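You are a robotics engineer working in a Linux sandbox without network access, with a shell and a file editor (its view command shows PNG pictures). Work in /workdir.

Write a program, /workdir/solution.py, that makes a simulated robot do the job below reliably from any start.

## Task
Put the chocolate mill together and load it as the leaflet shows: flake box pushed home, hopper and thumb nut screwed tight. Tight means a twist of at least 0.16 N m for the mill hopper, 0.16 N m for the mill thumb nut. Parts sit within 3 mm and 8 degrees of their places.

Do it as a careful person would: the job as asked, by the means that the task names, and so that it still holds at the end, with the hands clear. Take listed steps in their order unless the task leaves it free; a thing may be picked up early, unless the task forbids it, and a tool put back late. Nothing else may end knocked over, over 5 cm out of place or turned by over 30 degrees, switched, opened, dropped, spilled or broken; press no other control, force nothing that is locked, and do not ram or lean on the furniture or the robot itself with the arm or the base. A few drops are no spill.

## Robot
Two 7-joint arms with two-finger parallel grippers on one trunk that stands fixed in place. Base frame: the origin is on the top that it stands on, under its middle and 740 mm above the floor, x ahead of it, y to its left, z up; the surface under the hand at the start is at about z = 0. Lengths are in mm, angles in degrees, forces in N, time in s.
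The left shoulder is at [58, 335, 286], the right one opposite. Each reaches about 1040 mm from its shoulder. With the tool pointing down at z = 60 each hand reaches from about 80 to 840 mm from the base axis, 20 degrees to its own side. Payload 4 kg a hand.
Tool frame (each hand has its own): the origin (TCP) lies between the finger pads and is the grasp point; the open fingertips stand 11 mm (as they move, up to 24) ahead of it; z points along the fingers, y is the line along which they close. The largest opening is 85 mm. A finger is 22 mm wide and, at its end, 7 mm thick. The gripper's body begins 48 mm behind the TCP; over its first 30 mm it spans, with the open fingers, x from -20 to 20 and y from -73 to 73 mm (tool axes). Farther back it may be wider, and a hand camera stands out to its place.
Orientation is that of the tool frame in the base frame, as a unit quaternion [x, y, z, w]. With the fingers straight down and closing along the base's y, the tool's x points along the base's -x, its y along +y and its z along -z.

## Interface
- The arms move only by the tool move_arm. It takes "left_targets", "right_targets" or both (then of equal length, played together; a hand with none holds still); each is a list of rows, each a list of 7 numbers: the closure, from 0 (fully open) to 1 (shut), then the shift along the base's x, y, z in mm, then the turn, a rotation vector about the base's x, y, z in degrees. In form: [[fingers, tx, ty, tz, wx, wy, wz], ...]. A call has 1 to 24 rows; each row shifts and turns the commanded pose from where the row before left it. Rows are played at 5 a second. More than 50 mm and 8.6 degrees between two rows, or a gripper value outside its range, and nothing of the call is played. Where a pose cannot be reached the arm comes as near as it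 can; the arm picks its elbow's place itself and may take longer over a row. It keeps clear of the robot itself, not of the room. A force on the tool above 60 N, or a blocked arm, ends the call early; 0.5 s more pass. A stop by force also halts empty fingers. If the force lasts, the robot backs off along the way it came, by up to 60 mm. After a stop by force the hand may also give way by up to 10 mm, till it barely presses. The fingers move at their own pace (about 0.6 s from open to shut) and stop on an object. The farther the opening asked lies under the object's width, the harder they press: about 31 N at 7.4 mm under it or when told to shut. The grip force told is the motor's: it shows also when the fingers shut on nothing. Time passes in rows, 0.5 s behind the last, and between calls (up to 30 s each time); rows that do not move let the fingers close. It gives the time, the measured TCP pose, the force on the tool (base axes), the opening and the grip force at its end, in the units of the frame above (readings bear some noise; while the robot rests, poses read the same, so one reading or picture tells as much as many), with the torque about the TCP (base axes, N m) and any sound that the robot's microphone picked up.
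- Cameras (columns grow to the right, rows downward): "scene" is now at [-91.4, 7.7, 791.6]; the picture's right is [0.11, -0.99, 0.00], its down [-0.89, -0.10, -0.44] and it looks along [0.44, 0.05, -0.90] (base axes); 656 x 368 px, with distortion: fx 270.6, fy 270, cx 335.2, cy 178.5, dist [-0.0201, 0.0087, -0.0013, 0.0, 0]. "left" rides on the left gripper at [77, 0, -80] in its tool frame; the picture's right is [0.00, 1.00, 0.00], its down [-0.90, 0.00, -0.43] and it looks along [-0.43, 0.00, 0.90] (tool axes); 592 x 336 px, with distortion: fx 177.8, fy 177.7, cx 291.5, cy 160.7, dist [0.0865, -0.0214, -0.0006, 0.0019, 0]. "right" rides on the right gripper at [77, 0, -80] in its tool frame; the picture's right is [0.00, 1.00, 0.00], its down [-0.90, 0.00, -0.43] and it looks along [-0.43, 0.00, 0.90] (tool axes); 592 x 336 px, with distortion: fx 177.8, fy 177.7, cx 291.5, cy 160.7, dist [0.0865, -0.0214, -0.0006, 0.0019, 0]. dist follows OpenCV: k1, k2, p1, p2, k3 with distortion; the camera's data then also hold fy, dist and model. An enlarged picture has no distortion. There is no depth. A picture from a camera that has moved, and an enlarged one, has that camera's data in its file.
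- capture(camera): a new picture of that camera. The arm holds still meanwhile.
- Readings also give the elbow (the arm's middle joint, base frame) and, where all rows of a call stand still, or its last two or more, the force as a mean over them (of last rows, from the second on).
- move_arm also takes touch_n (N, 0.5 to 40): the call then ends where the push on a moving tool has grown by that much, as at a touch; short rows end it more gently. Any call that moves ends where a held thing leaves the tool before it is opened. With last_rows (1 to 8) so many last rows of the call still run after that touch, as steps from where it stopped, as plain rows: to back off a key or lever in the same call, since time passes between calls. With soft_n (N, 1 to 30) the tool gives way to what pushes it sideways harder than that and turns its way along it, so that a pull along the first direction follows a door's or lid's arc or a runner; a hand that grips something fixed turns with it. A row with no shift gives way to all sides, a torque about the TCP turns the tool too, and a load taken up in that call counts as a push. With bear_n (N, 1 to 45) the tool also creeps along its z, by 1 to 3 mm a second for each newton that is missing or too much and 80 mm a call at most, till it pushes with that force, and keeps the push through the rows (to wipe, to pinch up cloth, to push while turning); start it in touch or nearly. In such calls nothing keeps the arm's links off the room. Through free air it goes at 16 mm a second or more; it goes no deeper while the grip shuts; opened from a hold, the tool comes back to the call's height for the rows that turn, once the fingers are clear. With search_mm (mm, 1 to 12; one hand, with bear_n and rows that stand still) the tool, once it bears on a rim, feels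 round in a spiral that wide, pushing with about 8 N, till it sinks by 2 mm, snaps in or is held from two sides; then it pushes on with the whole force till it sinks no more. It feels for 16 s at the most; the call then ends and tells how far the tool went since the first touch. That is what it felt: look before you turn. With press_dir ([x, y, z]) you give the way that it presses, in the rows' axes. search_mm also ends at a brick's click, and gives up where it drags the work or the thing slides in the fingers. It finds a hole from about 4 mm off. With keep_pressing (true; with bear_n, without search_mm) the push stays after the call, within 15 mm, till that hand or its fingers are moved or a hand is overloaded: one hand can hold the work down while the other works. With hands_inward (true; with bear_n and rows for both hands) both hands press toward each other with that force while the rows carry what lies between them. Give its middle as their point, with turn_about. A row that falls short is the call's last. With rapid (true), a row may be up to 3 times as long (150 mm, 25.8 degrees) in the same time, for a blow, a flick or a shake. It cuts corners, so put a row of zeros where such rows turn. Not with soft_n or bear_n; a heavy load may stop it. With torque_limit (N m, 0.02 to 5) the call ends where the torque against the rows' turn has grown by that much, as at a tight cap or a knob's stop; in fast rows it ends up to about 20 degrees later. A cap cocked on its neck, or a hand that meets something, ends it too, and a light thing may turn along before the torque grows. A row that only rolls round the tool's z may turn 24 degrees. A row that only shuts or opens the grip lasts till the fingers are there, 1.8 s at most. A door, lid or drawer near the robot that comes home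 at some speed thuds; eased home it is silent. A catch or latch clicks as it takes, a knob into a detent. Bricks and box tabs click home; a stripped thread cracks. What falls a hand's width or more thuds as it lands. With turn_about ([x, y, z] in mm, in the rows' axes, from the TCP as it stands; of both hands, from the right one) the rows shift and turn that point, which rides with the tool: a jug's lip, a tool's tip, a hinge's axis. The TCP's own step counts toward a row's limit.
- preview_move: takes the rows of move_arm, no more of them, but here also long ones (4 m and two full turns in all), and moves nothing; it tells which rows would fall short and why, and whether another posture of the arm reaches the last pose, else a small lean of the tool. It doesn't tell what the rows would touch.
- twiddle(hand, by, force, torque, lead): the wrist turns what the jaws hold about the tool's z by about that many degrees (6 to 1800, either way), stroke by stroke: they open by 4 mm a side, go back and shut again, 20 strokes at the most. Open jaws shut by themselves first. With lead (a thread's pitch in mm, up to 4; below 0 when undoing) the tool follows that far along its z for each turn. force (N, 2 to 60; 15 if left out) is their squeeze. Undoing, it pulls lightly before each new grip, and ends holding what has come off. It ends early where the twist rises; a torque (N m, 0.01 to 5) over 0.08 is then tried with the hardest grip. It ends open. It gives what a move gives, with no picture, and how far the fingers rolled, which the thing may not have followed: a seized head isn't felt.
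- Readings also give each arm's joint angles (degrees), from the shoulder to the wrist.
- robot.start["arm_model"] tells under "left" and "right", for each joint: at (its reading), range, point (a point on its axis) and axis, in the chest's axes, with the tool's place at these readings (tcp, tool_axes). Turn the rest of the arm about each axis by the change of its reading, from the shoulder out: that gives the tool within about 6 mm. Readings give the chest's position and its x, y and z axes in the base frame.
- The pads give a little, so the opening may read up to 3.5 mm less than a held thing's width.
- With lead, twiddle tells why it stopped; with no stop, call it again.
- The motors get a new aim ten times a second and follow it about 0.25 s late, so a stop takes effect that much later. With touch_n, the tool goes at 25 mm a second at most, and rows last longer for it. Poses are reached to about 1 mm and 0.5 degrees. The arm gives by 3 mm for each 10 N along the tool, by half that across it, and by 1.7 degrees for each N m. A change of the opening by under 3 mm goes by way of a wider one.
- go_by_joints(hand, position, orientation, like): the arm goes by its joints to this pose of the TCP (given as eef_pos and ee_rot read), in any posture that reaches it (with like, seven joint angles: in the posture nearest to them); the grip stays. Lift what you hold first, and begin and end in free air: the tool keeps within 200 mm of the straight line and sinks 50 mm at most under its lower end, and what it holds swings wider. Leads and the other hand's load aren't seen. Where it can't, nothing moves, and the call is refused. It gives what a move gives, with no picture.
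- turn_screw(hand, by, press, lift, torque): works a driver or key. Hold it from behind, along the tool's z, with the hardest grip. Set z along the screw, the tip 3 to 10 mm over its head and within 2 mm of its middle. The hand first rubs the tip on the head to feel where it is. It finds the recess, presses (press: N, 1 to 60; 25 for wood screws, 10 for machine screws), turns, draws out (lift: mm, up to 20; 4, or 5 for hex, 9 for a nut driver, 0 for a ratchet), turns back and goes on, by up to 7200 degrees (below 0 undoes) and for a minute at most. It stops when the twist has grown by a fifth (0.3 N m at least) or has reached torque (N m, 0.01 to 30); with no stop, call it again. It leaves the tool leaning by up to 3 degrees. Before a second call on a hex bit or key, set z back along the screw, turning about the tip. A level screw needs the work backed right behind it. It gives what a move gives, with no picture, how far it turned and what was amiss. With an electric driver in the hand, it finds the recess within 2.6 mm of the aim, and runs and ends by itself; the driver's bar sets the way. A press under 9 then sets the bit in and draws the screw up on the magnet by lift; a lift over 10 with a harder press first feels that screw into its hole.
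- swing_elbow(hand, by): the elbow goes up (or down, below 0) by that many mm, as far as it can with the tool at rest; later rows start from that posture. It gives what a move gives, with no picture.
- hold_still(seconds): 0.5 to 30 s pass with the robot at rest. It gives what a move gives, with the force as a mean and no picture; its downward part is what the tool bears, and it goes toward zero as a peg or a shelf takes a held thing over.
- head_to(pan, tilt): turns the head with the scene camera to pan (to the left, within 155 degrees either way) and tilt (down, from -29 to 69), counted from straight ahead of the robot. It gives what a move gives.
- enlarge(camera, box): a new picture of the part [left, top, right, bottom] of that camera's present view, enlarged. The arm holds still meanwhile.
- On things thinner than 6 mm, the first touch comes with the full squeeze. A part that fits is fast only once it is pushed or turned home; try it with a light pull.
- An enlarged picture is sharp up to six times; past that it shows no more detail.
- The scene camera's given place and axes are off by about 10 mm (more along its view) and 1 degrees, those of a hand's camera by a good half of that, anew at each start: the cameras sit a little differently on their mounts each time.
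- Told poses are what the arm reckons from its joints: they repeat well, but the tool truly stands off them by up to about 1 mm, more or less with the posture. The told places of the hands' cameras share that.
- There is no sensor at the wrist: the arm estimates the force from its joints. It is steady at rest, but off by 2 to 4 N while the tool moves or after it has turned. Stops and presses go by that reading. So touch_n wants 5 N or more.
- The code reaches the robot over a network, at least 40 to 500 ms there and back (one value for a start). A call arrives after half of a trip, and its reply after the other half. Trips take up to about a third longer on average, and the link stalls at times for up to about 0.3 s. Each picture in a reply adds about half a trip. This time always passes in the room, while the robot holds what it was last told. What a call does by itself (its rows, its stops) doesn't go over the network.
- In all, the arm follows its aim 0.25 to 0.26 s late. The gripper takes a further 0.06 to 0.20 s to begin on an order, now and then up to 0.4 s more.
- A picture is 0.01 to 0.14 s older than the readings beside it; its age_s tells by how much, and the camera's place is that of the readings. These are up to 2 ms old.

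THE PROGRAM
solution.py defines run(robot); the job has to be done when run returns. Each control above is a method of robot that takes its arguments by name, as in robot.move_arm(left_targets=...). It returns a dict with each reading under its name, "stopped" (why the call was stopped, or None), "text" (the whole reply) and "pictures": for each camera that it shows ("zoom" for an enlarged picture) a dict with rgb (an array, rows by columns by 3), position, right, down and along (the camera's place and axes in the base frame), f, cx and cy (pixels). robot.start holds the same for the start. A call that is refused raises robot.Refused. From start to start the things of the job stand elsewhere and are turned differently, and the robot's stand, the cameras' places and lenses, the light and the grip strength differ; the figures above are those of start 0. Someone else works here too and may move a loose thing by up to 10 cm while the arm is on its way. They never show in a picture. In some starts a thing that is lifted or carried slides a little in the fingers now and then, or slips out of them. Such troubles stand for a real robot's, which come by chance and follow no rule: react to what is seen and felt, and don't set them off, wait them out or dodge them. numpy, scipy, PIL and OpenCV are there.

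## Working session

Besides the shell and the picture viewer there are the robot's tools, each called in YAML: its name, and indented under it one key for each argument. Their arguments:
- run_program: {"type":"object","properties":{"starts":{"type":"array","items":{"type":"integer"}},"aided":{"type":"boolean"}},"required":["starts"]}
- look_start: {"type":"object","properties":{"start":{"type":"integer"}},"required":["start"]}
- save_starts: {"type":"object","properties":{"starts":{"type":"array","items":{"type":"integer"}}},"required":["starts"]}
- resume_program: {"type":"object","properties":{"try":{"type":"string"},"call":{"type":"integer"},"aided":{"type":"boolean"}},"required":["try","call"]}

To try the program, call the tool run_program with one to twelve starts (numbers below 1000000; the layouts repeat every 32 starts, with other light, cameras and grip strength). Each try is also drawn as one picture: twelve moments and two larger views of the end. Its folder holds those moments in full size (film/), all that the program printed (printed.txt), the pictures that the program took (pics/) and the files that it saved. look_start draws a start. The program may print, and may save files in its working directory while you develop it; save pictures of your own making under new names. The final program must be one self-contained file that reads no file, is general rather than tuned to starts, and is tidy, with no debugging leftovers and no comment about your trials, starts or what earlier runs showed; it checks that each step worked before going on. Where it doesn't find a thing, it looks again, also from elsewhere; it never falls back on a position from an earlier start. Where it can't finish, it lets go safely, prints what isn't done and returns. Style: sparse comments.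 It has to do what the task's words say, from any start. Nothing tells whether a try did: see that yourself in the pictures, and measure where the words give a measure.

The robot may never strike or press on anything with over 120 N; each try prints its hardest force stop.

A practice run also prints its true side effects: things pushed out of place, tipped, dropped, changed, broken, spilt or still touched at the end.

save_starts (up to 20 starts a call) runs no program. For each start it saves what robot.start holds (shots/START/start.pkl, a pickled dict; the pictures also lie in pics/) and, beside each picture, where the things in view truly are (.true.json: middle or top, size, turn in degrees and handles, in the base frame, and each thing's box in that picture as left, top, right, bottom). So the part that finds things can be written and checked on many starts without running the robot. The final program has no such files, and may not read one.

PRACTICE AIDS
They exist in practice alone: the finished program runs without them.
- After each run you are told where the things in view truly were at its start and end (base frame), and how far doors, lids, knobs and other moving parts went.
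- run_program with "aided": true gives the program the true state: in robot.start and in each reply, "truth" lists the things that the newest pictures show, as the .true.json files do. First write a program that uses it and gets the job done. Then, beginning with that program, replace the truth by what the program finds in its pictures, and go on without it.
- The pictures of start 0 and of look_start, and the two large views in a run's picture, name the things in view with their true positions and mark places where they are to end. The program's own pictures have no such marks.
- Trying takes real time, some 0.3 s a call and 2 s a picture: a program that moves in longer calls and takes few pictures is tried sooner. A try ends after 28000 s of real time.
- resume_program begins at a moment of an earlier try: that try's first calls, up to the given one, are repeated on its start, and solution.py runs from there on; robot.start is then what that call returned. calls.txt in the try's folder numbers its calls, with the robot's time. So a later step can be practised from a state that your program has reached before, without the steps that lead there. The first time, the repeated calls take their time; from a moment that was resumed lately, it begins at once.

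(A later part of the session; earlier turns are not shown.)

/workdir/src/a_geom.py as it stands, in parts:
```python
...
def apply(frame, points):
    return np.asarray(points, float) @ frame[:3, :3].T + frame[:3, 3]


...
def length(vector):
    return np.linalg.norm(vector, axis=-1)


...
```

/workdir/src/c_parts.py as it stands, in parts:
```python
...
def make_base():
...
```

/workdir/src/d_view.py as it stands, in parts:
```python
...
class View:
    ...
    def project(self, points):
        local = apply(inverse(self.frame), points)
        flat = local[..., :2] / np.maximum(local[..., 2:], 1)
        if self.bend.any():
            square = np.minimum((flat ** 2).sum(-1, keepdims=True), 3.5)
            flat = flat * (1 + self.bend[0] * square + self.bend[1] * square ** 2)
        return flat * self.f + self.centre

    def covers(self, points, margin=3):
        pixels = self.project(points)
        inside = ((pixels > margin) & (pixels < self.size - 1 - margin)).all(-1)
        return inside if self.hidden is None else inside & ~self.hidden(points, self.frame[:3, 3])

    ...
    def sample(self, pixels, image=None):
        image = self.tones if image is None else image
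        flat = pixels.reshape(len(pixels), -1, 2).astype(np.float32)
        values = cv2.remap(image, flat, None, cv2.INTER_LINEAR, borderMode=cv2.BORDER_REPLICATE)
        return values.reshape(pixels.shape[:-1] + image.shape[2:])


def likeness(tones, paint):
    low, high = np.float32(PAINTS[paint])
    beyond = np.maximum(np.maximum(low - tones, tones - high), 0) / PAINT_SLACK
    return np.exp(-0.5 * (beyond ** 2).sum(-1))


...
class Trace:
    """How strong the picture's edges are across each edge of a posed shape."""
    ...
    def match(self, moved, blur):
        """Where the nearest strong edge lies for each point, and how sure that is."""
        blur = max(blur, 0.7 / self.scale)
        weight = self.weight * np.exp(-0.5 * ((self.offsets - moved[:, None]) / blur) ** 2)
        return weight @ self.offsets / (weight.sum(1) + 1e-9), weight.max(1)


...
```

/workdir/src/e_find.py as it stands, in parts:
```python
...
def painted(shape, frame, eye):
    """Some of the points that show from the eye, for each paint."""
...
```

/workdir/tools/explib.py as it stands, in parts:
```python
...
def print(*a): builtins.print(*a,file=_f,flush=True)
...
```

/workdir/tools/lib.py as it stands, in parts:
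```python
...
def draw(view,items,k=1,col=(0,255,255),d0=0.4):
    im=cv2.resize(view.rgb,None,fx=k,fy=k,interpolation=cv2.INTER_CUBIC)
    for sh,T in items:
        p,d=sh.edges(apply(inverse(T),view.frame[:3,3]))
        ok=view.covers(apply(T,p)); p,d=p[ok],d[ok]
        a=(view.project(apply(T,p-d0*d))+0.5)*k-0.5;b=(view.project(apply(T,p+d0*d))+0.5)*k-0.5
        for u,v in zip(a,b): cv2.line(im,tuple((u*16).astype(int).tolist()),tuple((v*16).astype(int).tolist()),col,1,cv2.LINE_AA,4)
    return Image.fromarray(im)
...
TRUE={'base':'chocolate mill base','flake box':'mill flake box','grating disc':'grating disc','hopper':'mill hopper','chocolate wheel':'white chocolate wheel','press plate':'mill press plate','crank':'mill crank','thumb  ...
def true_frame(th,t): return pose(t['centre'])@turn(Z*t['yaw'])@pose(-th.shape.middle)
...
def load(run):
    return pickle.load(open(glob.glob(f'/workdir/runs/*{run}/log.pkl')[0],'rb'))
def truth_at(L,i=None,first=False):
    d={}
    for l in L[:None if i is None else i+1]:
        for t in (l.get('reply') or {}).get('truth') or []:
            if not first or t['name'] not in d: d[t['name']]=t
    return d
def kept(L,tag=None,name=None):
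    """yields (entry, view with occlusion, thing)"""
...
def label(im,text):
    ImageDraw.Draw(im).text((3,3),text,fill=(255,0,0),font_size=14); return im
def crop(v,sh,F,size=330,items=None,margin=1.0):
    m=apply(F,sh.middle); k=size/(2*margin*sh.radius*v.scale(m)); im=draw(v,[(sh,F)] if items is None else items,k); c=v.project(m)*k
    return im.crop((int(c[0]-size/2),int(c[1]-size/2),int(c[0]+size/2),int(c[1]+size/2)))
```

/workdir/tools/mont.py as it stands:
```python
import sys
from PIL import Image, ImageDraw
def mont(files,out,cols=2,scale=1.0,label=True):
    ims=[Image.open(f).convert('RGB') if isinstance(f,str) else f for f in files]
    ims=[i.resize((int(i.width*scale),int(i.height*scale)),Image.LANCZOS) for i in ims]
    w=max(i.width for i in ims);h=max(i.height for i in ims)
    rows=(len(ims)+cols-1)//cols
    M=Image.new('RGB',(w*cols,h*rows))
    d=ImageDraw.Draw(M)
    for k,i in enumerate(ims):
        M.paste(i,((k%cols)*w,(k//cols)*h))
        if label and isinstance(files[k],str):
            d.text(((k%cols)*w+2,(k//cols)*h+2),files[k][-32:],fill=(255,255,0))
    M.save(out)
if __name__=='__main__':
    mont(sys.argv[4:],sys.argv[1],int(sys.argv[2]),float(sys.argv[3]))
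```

```bash
cd /workdir && awk '$1>66 && $1<92' runs/008_start12/out.txt | grep '   #' | sed 's/ J \[[^]]*\]//' | cut -c1-230;  grep '   #' runs/008_start12/out.txt | tail -6 | sed 's/ J \[[^]]*\]//'| cut -c1-200; grep twid runs/008_start12/out.txt; cat > tmp/t.py <<'EOF'
exec(open('/workdir/tools/lib.py').read())
ims=[]
L=load('008_start12')
for e,v,t in kept(L):
    if (e['tag'],e['name']) in [('load','flake box'),('load','crank'),('seat','chocolate wheel'),('seat','hopper'),('seat','grating disc'),('seat','press plate')]:
        F=e.get('found',e['frame']); ims.append(label(crop(v,t.shape,F,300),e['tag']+' '+str(e['call'])))
mont(ims,'tmp/a.png',5)
EOF
python3 tmp/t.py
```

```text
  67.0    # 43 move l 2  [357.7, 441.4, 92.0] F [2.2, 1.8, 1.0] Mz -0.67 w 85.20 0.10 
  68.6    # 45 move l 3  [356.8, 440.7, 79.2] F [3.2, 0.8, 2.2] Mz -0.80 w 70.50 0.10 
  70.8    # 46 move l 8 {'touch_n': 7} [358.2, 441.6, 41.4] F [-0.6, 0.2, 0.2] Mz 0.15 w 70.50 0.10 
  71.7    # 47 move l 1  [356.9, 441.2, 41.8] F [-0.5, 1.3, -0.3] Mz 0.14 w 70.50 0.10 
  72.6    # 48 move l 1  [357.2, 441.6, 42.0] F [-0.9, 0.5, -1.2] Mz 0.08 w 70.50 0.00 
  73.4    # 49 move l 1  [357.4, 441.8, 41.7] F [-0.5, 1.0, -1.1] Mz 0.08 w 70.50 0.10 
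  75.0    # 50 move l 1  [357.3, 442.1, 41.7] F [-0.9, 0.5, -1.4] Mz 0.06 w 57.20 23.50 
  77.0    # 51 move l 5  [357.2, 441.1, 108.1] F [-0.6, 1.4, -0.8] Mz 0.13 w 0.00 19.20 ['stopped in row 5 (left hand): the held thing left the tool; the commanded pose is now the measured one']
  81.2    # 53 move l 15  [338.1, 115.7, 94.6] F [-1.6, 1.0, -1.6] Mz 0.35 w 0.00 19.50 
  84.3    # 56 move l 9 {'touch_n': 7} [339.2, 115.6, 49.9] F [0.9, -0.3, 1.6] Mz -0.01 w 0.00 19.10 
  87.7    # 57 move l 14 {'touch_n': 7} [341.1, 155.8, 49.3] F [-0.2, 0.3, -0.3] Mz 0.01 w 0.00 20.00 
  89.3    # 58 move l 1  [340.8, 156.6, 49.4] F [0.2, 0.5, -0.8] Mz -0.05 w 10.00 0.00 
  90.7    # 59 move l 4  [340.3, 155.6, 100.5] F [-0.4, 0.0, -2.5] Mz -0.05 w 10.00 0.00 
 359.6    # 207 move r 5  [454.6, -281.7, 101.9] F [0.8, 0.9, -2.0] Mz 0.08 w 26.00 24.10 
 366.3    # 209 move r 24  [456.0, 81.3, 239.3] F [-0.1, -0.6, -3.2] Mz 0.04 w 26.00 23.70 
 369.2    # 210 move r 11  [346.9, 228.3, 191.6] F [-0.7, 0.1, -3.3] Mz -0.18 w 26.00 24.00 
 370.7    # 213 move r 1  [346.2, 228.7, 183.9] F [0.2, -0.6, -2.9] Mz -0.07 w 26.00 23.90 
 371.8    # 214 move r 1  [346.4, 229.1, 184.6] F [0.4, -1.3, -3.4] Mz -0.05 w 26.00 24.40 
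 374.3    # 215 move r 11 {'touch_n': 7} [346.6, 229.5, 167.6] F [-0.7, -0.3, 0.3] Mz 0.02 w 26.00 23.90 ['stopped in row 10 (right hand): the force on the tool changed by as much as was asked; the co
 238.1    # 117 twid l 0 {'by': 1080, 'force': 25, 'torque': 0.25, 'lead': 2.5} [343.9, 229.0, 117.0] F [-2.8, -0.1, -2.0] Mz 0.32 w 72.80 0.00 J [-26, 32, -63, 127, 42, 45, 72] ['fingers rolled: 701.0', 'strokes: 6', 'stopped: the twist at the wrist rose to the torque asked for']
```

View /workdir/tmp/a.png

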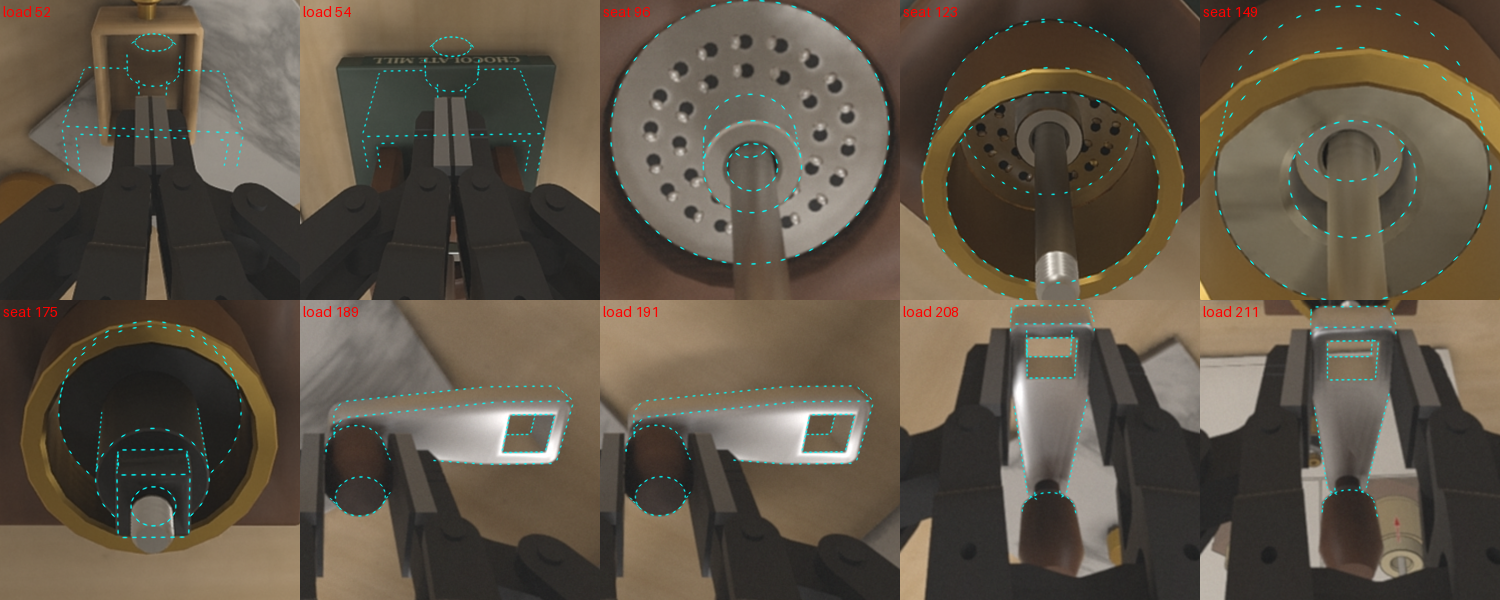

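```bash
cd /workdir && cat > tmp/t.py <<'EOF'
exec(open('/workdir/tools/lib.py').read())
ims=[]
for r in ('008_start8','008_start12'):
  L=load(r)
  T=truth_at(L); print(T['chocolate mill base']['centre'],T['chocolate mill base']['yaw'],T['grating disc']['centre'], true_frame(make_base(),T['chocolate mill base'])[:3,3])
  for e,v,t in kept(L,'base'):
    if e['call'] in (86,) and r[-1]=='8' or r[-1]=='2' and e['call']>200 or r[-1]=='8' and e['call']<60 or r[-1]=='2' and 105<e['call']<118:
        ims.append(label(draw(v,[(t.shape,e['found'])],760/v.size[0]),str(e['call'])))
mont(ims,'tmp/a.png',2); print(v.size)
EOF
python3 tmp/t.py; grep mount runs/008_start8/out.txt
```

```text
[246.0, -129.0, 77.0] 152.0 [237.0, -147.0, 162.0] [ 235.44 -148.87    0.5 ]
[344.0, 207.0, 77.0] -3.0 [345.0, 230.0, 71.0] [345.18 229.47   0.5 ]
[592 335]
  30.6 mount left [-4.58 -3.04  0.7  -0.41  0.18 -0.18] [ 236.61 -147.97    0.  ] yaw 151.6 tilt 0.0 0.21
  51.4 mount right [-0.29 -0.33 -2.98 -0.06 -0.39 -0.22] [ 235.72 -148.07    0.  ] yaw 151.9 tilt 0.0 0.22
```

View /workdir/tmp/a.png

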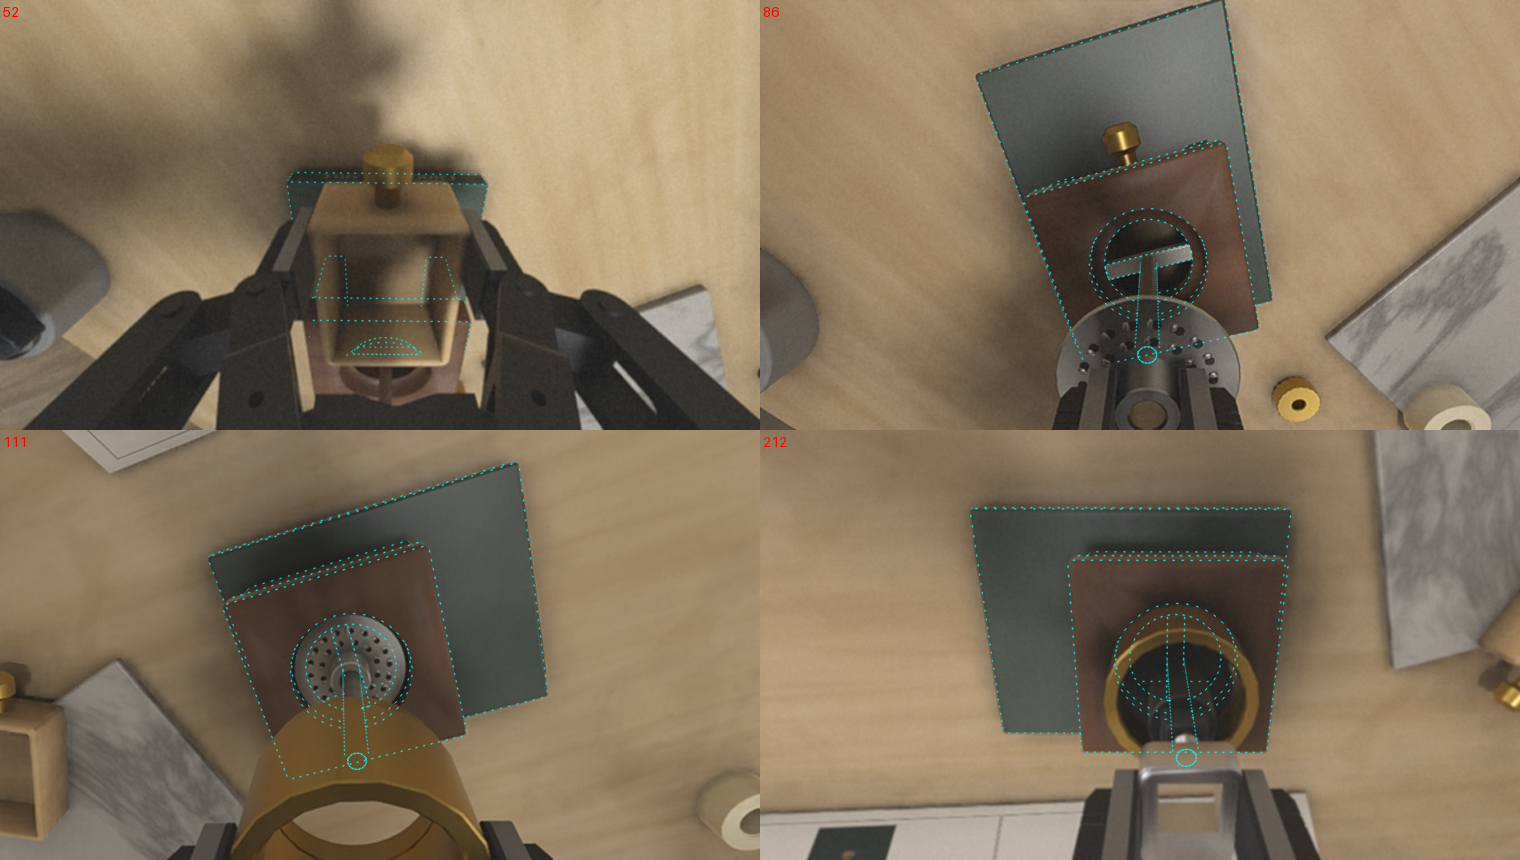

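```bash
cd /workdir && cat > solution.py <<'EOF'
import numpy as np
from scipy.spatial.transform import Rotation as R
np.set_printoptions(precision=2,suppress=True)
def run(robot):
    def show(tag,r):
        print(tag,r['clock'],r['right_eef_pos'],r['right_wrist_force'],[l for l in r['text'].split('\n') if not l.startswith(('clock','left','right','chest','head','truth'))])
    r=robot.move_arm(right_targets=[[1,0,0,0,0,0,0]]*2,bear_n=8,search_mm=3); show('search',r)
    r=robot.move_arm(right_targets=[[1,0,0,10,0,0,0]]*12); show('up',r)
    rng=np.random.default_rng(0)
    for gain in (1,0.6):
      for k in range(5):
        p=np.array(r['right_eef_pos']); goal=p+np.r_[rng.uniform(-2,2,2),-7 if k%2 else 7]; out=[]; q0=R.from_quat(r['right_ee_rot'])
        for j in range(4):
            d=(goal-r['right_eef_pos'])*(gain if j else 1)
            r=robot.move_arm(right_targets=[[1,*map(float,d),0,0,0]])
            out.append(str(r['right_eef_pos']-goal))
        print(gain,*out,(R.from_quat(r['right_ee_rot'])*q0.inv()).as_rotvec(degrees=True))
EOF
```

```text
(no output)
```

resume_program:
  try: "008_start8"
  call: 90
  aided: true

```text
start 8: the program ran to its end; ended at 195 s after 42 calls; force stops 0; side effects: mill disc is still touched; picture: runs/009_start8/film.png
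truly, at the start (base frame, mm): chocolate mill base middle [246.0, -129.0, 77.0], turned 152.0 degrees; mill flake box middle [406.0, -110.0, 18.0], turned -1.0 degrees; grating disc middle [201.0, 167.0, 9.0], turned 68.0 degrees; white chocolate wheel middle [297.0, -385.0, 21.0], turned -12.0 degrees; mill press plate middle [539.0, -435.0, 26.0], turned -114.0 degrees; mill crank middle [439.0, -460.0, 30.0], turned -100.0 degrees; mill hopper middle [455.0, 347.0, 24.0], turned -71.0 degrees; mill thumb nut middle [230.0, -308.0, 8.0], turned 49.0 degrees; chocolate mill leaflet middle [627.0, -116.0, 133.0], turned -92.0 degrees; marble crank board middle [379.0, -376.0, 4.0], turned -86.0 degrees; marble disc board middle [368.0, 171.0, 4.0], turned -90.0 degrees
truly, at the end (base frame, mm): chocolate mill base middle [246.0, -129.0, 77.0], turned 152.0 degrees; mill flake box middle [243.0, -137.0, 34.0], turned 152.0 degrees; grating disc middle [242.0, -151.0, 218.0], turned 24.0 degrees; white chocolate wheel middle [297.0, -385.0, 21.0], turned -12.0 degrees; mill press plate middle [539.0, -435.0, 26.0], turned -114.0 degrees; mill crank middle [439.0, -460.0, 30.0], turned -100.0 degrees; mill hopper middle [455.0, 347.0, 24.0], turned -71.0 degrees; mill thumb nut middle [230.0, -308.0, 8.0], turned 49.0 degrees; marble crank board middle [379.0, -376.0, 4.0], turned -86.0 degrees; chocolate mill leaflet middle [627.0, -116.0, 133.0], turned -92.0 degrees; marble disc board middle [368.0, 171.0, 4.0], turned -90.0 degrees
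search 158.3 [236.0, -147.4, 105.3] [0.3, -0.7, 0.6] ['the right tool went since the first touch: [-0.5, -0.2, -62.9]']
up 161.3 [236.0, -146.9, 225.2] [0.3, -1.6, 0.8] []
1 [ 0.45 -0.28  0.1 ] [ 0.35 -0.28  0.1 ] [-0.65  0.52 -0.4 ] [ 0.35 -0.48 -0.6 ] [0. 0. 0.]
1 [-0.36  0.63  0.  ] [ 0.44 -0.27  0.3 ] [ 0.34 -0.17  0.3 ] [-0.66  1.03  0.2 ] [-0.   -0.    0.11]
1 [ 0.45  0.05 -0.4 ] [ 0.25 -0.15  0.3 ] [-0.75  0.05  0.  ] [ 0.35 -0.35 -0.1 ] [ 0.    0.   -0.11]
1 [-0.53  0.18 -0.2 ] [ 0.47 -0.52  0.4 ] [-0.53 -0.22 -0.9 ] [0.57 0.68 0.  ] [0. 0. 0.]
1 [ 0.03 -0.44  1.1 ] [-0.17 -0.44 -0.4 ] [-0.27  0.66 -0.7 ] [ 0.93 -0.04  0.6 ] [0. 0. 0.]
0.6 [ 0.14 -0.31  0.3 ] [-0.06 -0.31  0.  ] [-0.06 -0.31  0.  ] [-0.06 -0.31  0.  ] [0. 0. 0.]
0.6 [-0.53  0.97 -0.1 ] [-0.73 -0.03 -0.2 ] [ 0.47 -0.13 -0.5 ] [-0.43 -0.23  0.4 ] [ 0.15 -0.06  0.  ]
0.6 [ 0.18  0.1  -0.4 ] [0.28 0.2  0.3 ] [0.18 0.2  0.2 ] [0.18 0.2  0.2 ] [-0.15  0.06 -0.  ]
0.6 [-0.35 -0.07 -0.6 ] [-0.35 -0.07 -0.4 ] [-0.35 -0.07 -0.4 ] [ 0.75 -0.37  0.7 ] [0. 0. 0.]
0.6 [-0.3   0.41 -0.3 ] [-0.5   0.21 -0.7 ] [0.8  0.11 0.5 ] [-0.7   0.11  0.2 ] [0. 0. 0.]
```

```bash
cd /workdir && cat > tmp/t.py <<'EOF'
exec(open('/workdir/tools/lib.py').read())
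QUIET=True
from collections import defaultdict
D=defaultdict(list)
for r in sorted(glob.glob('runs/00[678]*')):
  L=load(r[5:])
  for e,v,t in kept(L):
    if e['tag'] not in('measure','pin','load'): continue
    F=e['found'][0] if e['tag']=='pin' else e['found']
    tr=Trace(t.shape,F,v,4)
    if not len(tr.points): continue
    ed=tr.match(np.zeros(len(tr.points)),0.6)[1].mean()
    T=truth_at(L).get(TRUE[t.name])
    if ed<0.62 or (e['tag']=='pin' and '008' not in r and (not T or length(apply(F,t.shape.middle)-T['centre'])>15)): continue
    for paint,pts in painted(t.shape,F,v.frame[:3,3]).items():
        pts=pts[v.covers(pts)]
        if len(pts)>3:
            tones=v.sample(v.project(pts)); D[t.name,paint].append((likeness(tones,paint).mean(),r[5:],e['tag'],e['camera'],tones))
for k,l in D.items():
    a=np.concatenate([x[4] for x in l]); print(k,len(l),'like',np.percentile([x[0] for x in l],[0,10,50]),'p3',np.percentile(a,3,0),'p50',np.median(a,0),'p97',np.percentile(a,97,0))
    for x in sorted(l,key=lambda x:x[0])[:3]:
        if x[0]<0.65: print('     ',round(float(x[0]),2),*x[1:4],*np.percentile(x[4],[15,50,85],0))
EOF
python3 tmp/t.py
```

```text
('flake box', np.str_('beech')) 36 like [0.65 0.85 0.96] p3 [-0.86  0.05 -0.03] p50 [-0.38  0.11  0.1 ] p97 [0.08 0.19 0.17]
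('flake box', np.str_('brass')) 36 like [0.38 0.74 1.  ] p3 [-0.82  0.09  0.13] p50 [-0.53  0.24  0.42] p97 [-0.16  0.34  0.6 ]
      0.38 007_start11 pin scene [-0.41  0.06  0.09] [-0.11  0.08  0.1 ] [-0.09  0.22  0.5 ]
      0.4 007_start39 measure right [-0.74  0.16  0.12] [-0.72  0.18  0.16] [-0.47  0.23  0.39]
('crank', np.str_('brown')) 40 like [0.21 0.53 0.95] p3 [-1.09 -0.1  -0.27] p50 [-0.71  0.16 -0.11] p97 [-0.38  0.28  0.01]
      0.21 008_start12 load right [-1.25 -0.19 -0.29] [-0.92 -0.1  -0.26] [-0.91  0.15 -0.12]
      0.21 008_start12 load right [-1.22 -0.17 -0.31] [-0.91 -0.09 -0.25] [-0.88  0.15 -0.14]
      0.35 008_start12 load right [-1.04 -0.07 -0.23] [-0.98  0.01 -0.2 ] [-0.87  0.1  -0.12]
('crank', np.str_('steel')) 40 like [0.23 0.59 0.8 ] p3 [-0.78 -0.29 -0.33] p50 [-0.07 -0.2  -0.27] p97 [0.53 0.03 0.  ]
      0.23 006_start2 pin right [-0.52 -0.2  -0.27] [-0.39  0.   -0.01] [-0.02  0.03  0.03]
      0.27 007_start14 pin scene [-0.31 -0.21 -0.27] [-0.24 -0.03 -0.05] [0.11 0.01 0.01]
      0.54 007_start1 pin scene [-0.32 -0.2  -0.27] [-0.21 -0.11 -0.21] [-0.03  0.   -0.03]
('hopper', np.str_('brass')) 45 like [0.32 0.48 0.81] p3 [-0.91 -0.01  0.01] p50 [-0.48  0.16  0.36] p97 [-0.12  0.32  0.59]
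      0.32 007_start3 pin left [-0.76 -0.01  0.02] [-0.59  0.1   0.13] [-0.51  0.14  0.42]
      0.32 007_start3 pin left [-0.76 -0.01  0.02] [-0.59  0.1   0.13] [-0.51  0.14  0.42]
      0.42 007_start3 measure left [-0.74 -0.01  0.02] [-0.6   0.1   0.14] [-0.47  0.15  0.43]
('press plate', np.str_('black')) 37 like [0.79 0.86 0.94] p3 [-1.21 -0.27 -0.33] p50 [-0.85 -0.2  -0.28] p97 [-0.46 -0.06 -0.14]
('grating disc', np.str_('steel')) 41 like [0.61 0.83 0.94] p3 [-0.84 -0.28 -0.32] p50 [-0.18 -0.18 -0.23] p97 [ 0.52 -0.1  -0.14]
      0.61 007_start10 pin left [-0.15 -0.32 -0.43] [ 0.44 -0.25 -0.31] [ 0.54 -0.17 -0.21]
('chocolate wheel', np.str_('cream')) 42 like [0.63 0.68 0.83] p3 [-0.32 -0.17 -0.14] p50 [ 0.07 -0.13 -0.06] p97 [0.42 0.02 0.08]
      0.63 007_start11 measure right [-0.24 -0.13 -0.08] [-0.08 -0.12 -0.07] [0.07 0.03 0.08]
      0.65 007_start4 measure right [-0.28 -0.16 -0.1 ] [ 0.01 -0.13 -0.08] [0.21 0.02 0.07]
('thumb nut', np.str_('brass')) 35 like [0.77 0.87 1.  ] p3 [-0.7   0.06  0.19] p50 [-0.39  0.14  0.5 ] p97 [0.14 0.31 0.61]
('base', np.str_('brown')) 6 like [0.92 0.92 0.93] p3 [-0.71  0.03 -0.19] p50 [-0.4   0.19 -0.08] p97 [-0.19  0.28  0.01]
('base', np.str_('green')) 6 like [0.76 0.78 0.83] p3 [-1.08 -0.44 -0.28] p50 [-0.37 -0.36 -0.24] p97 [-0.14  0.18 -0.08]
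```

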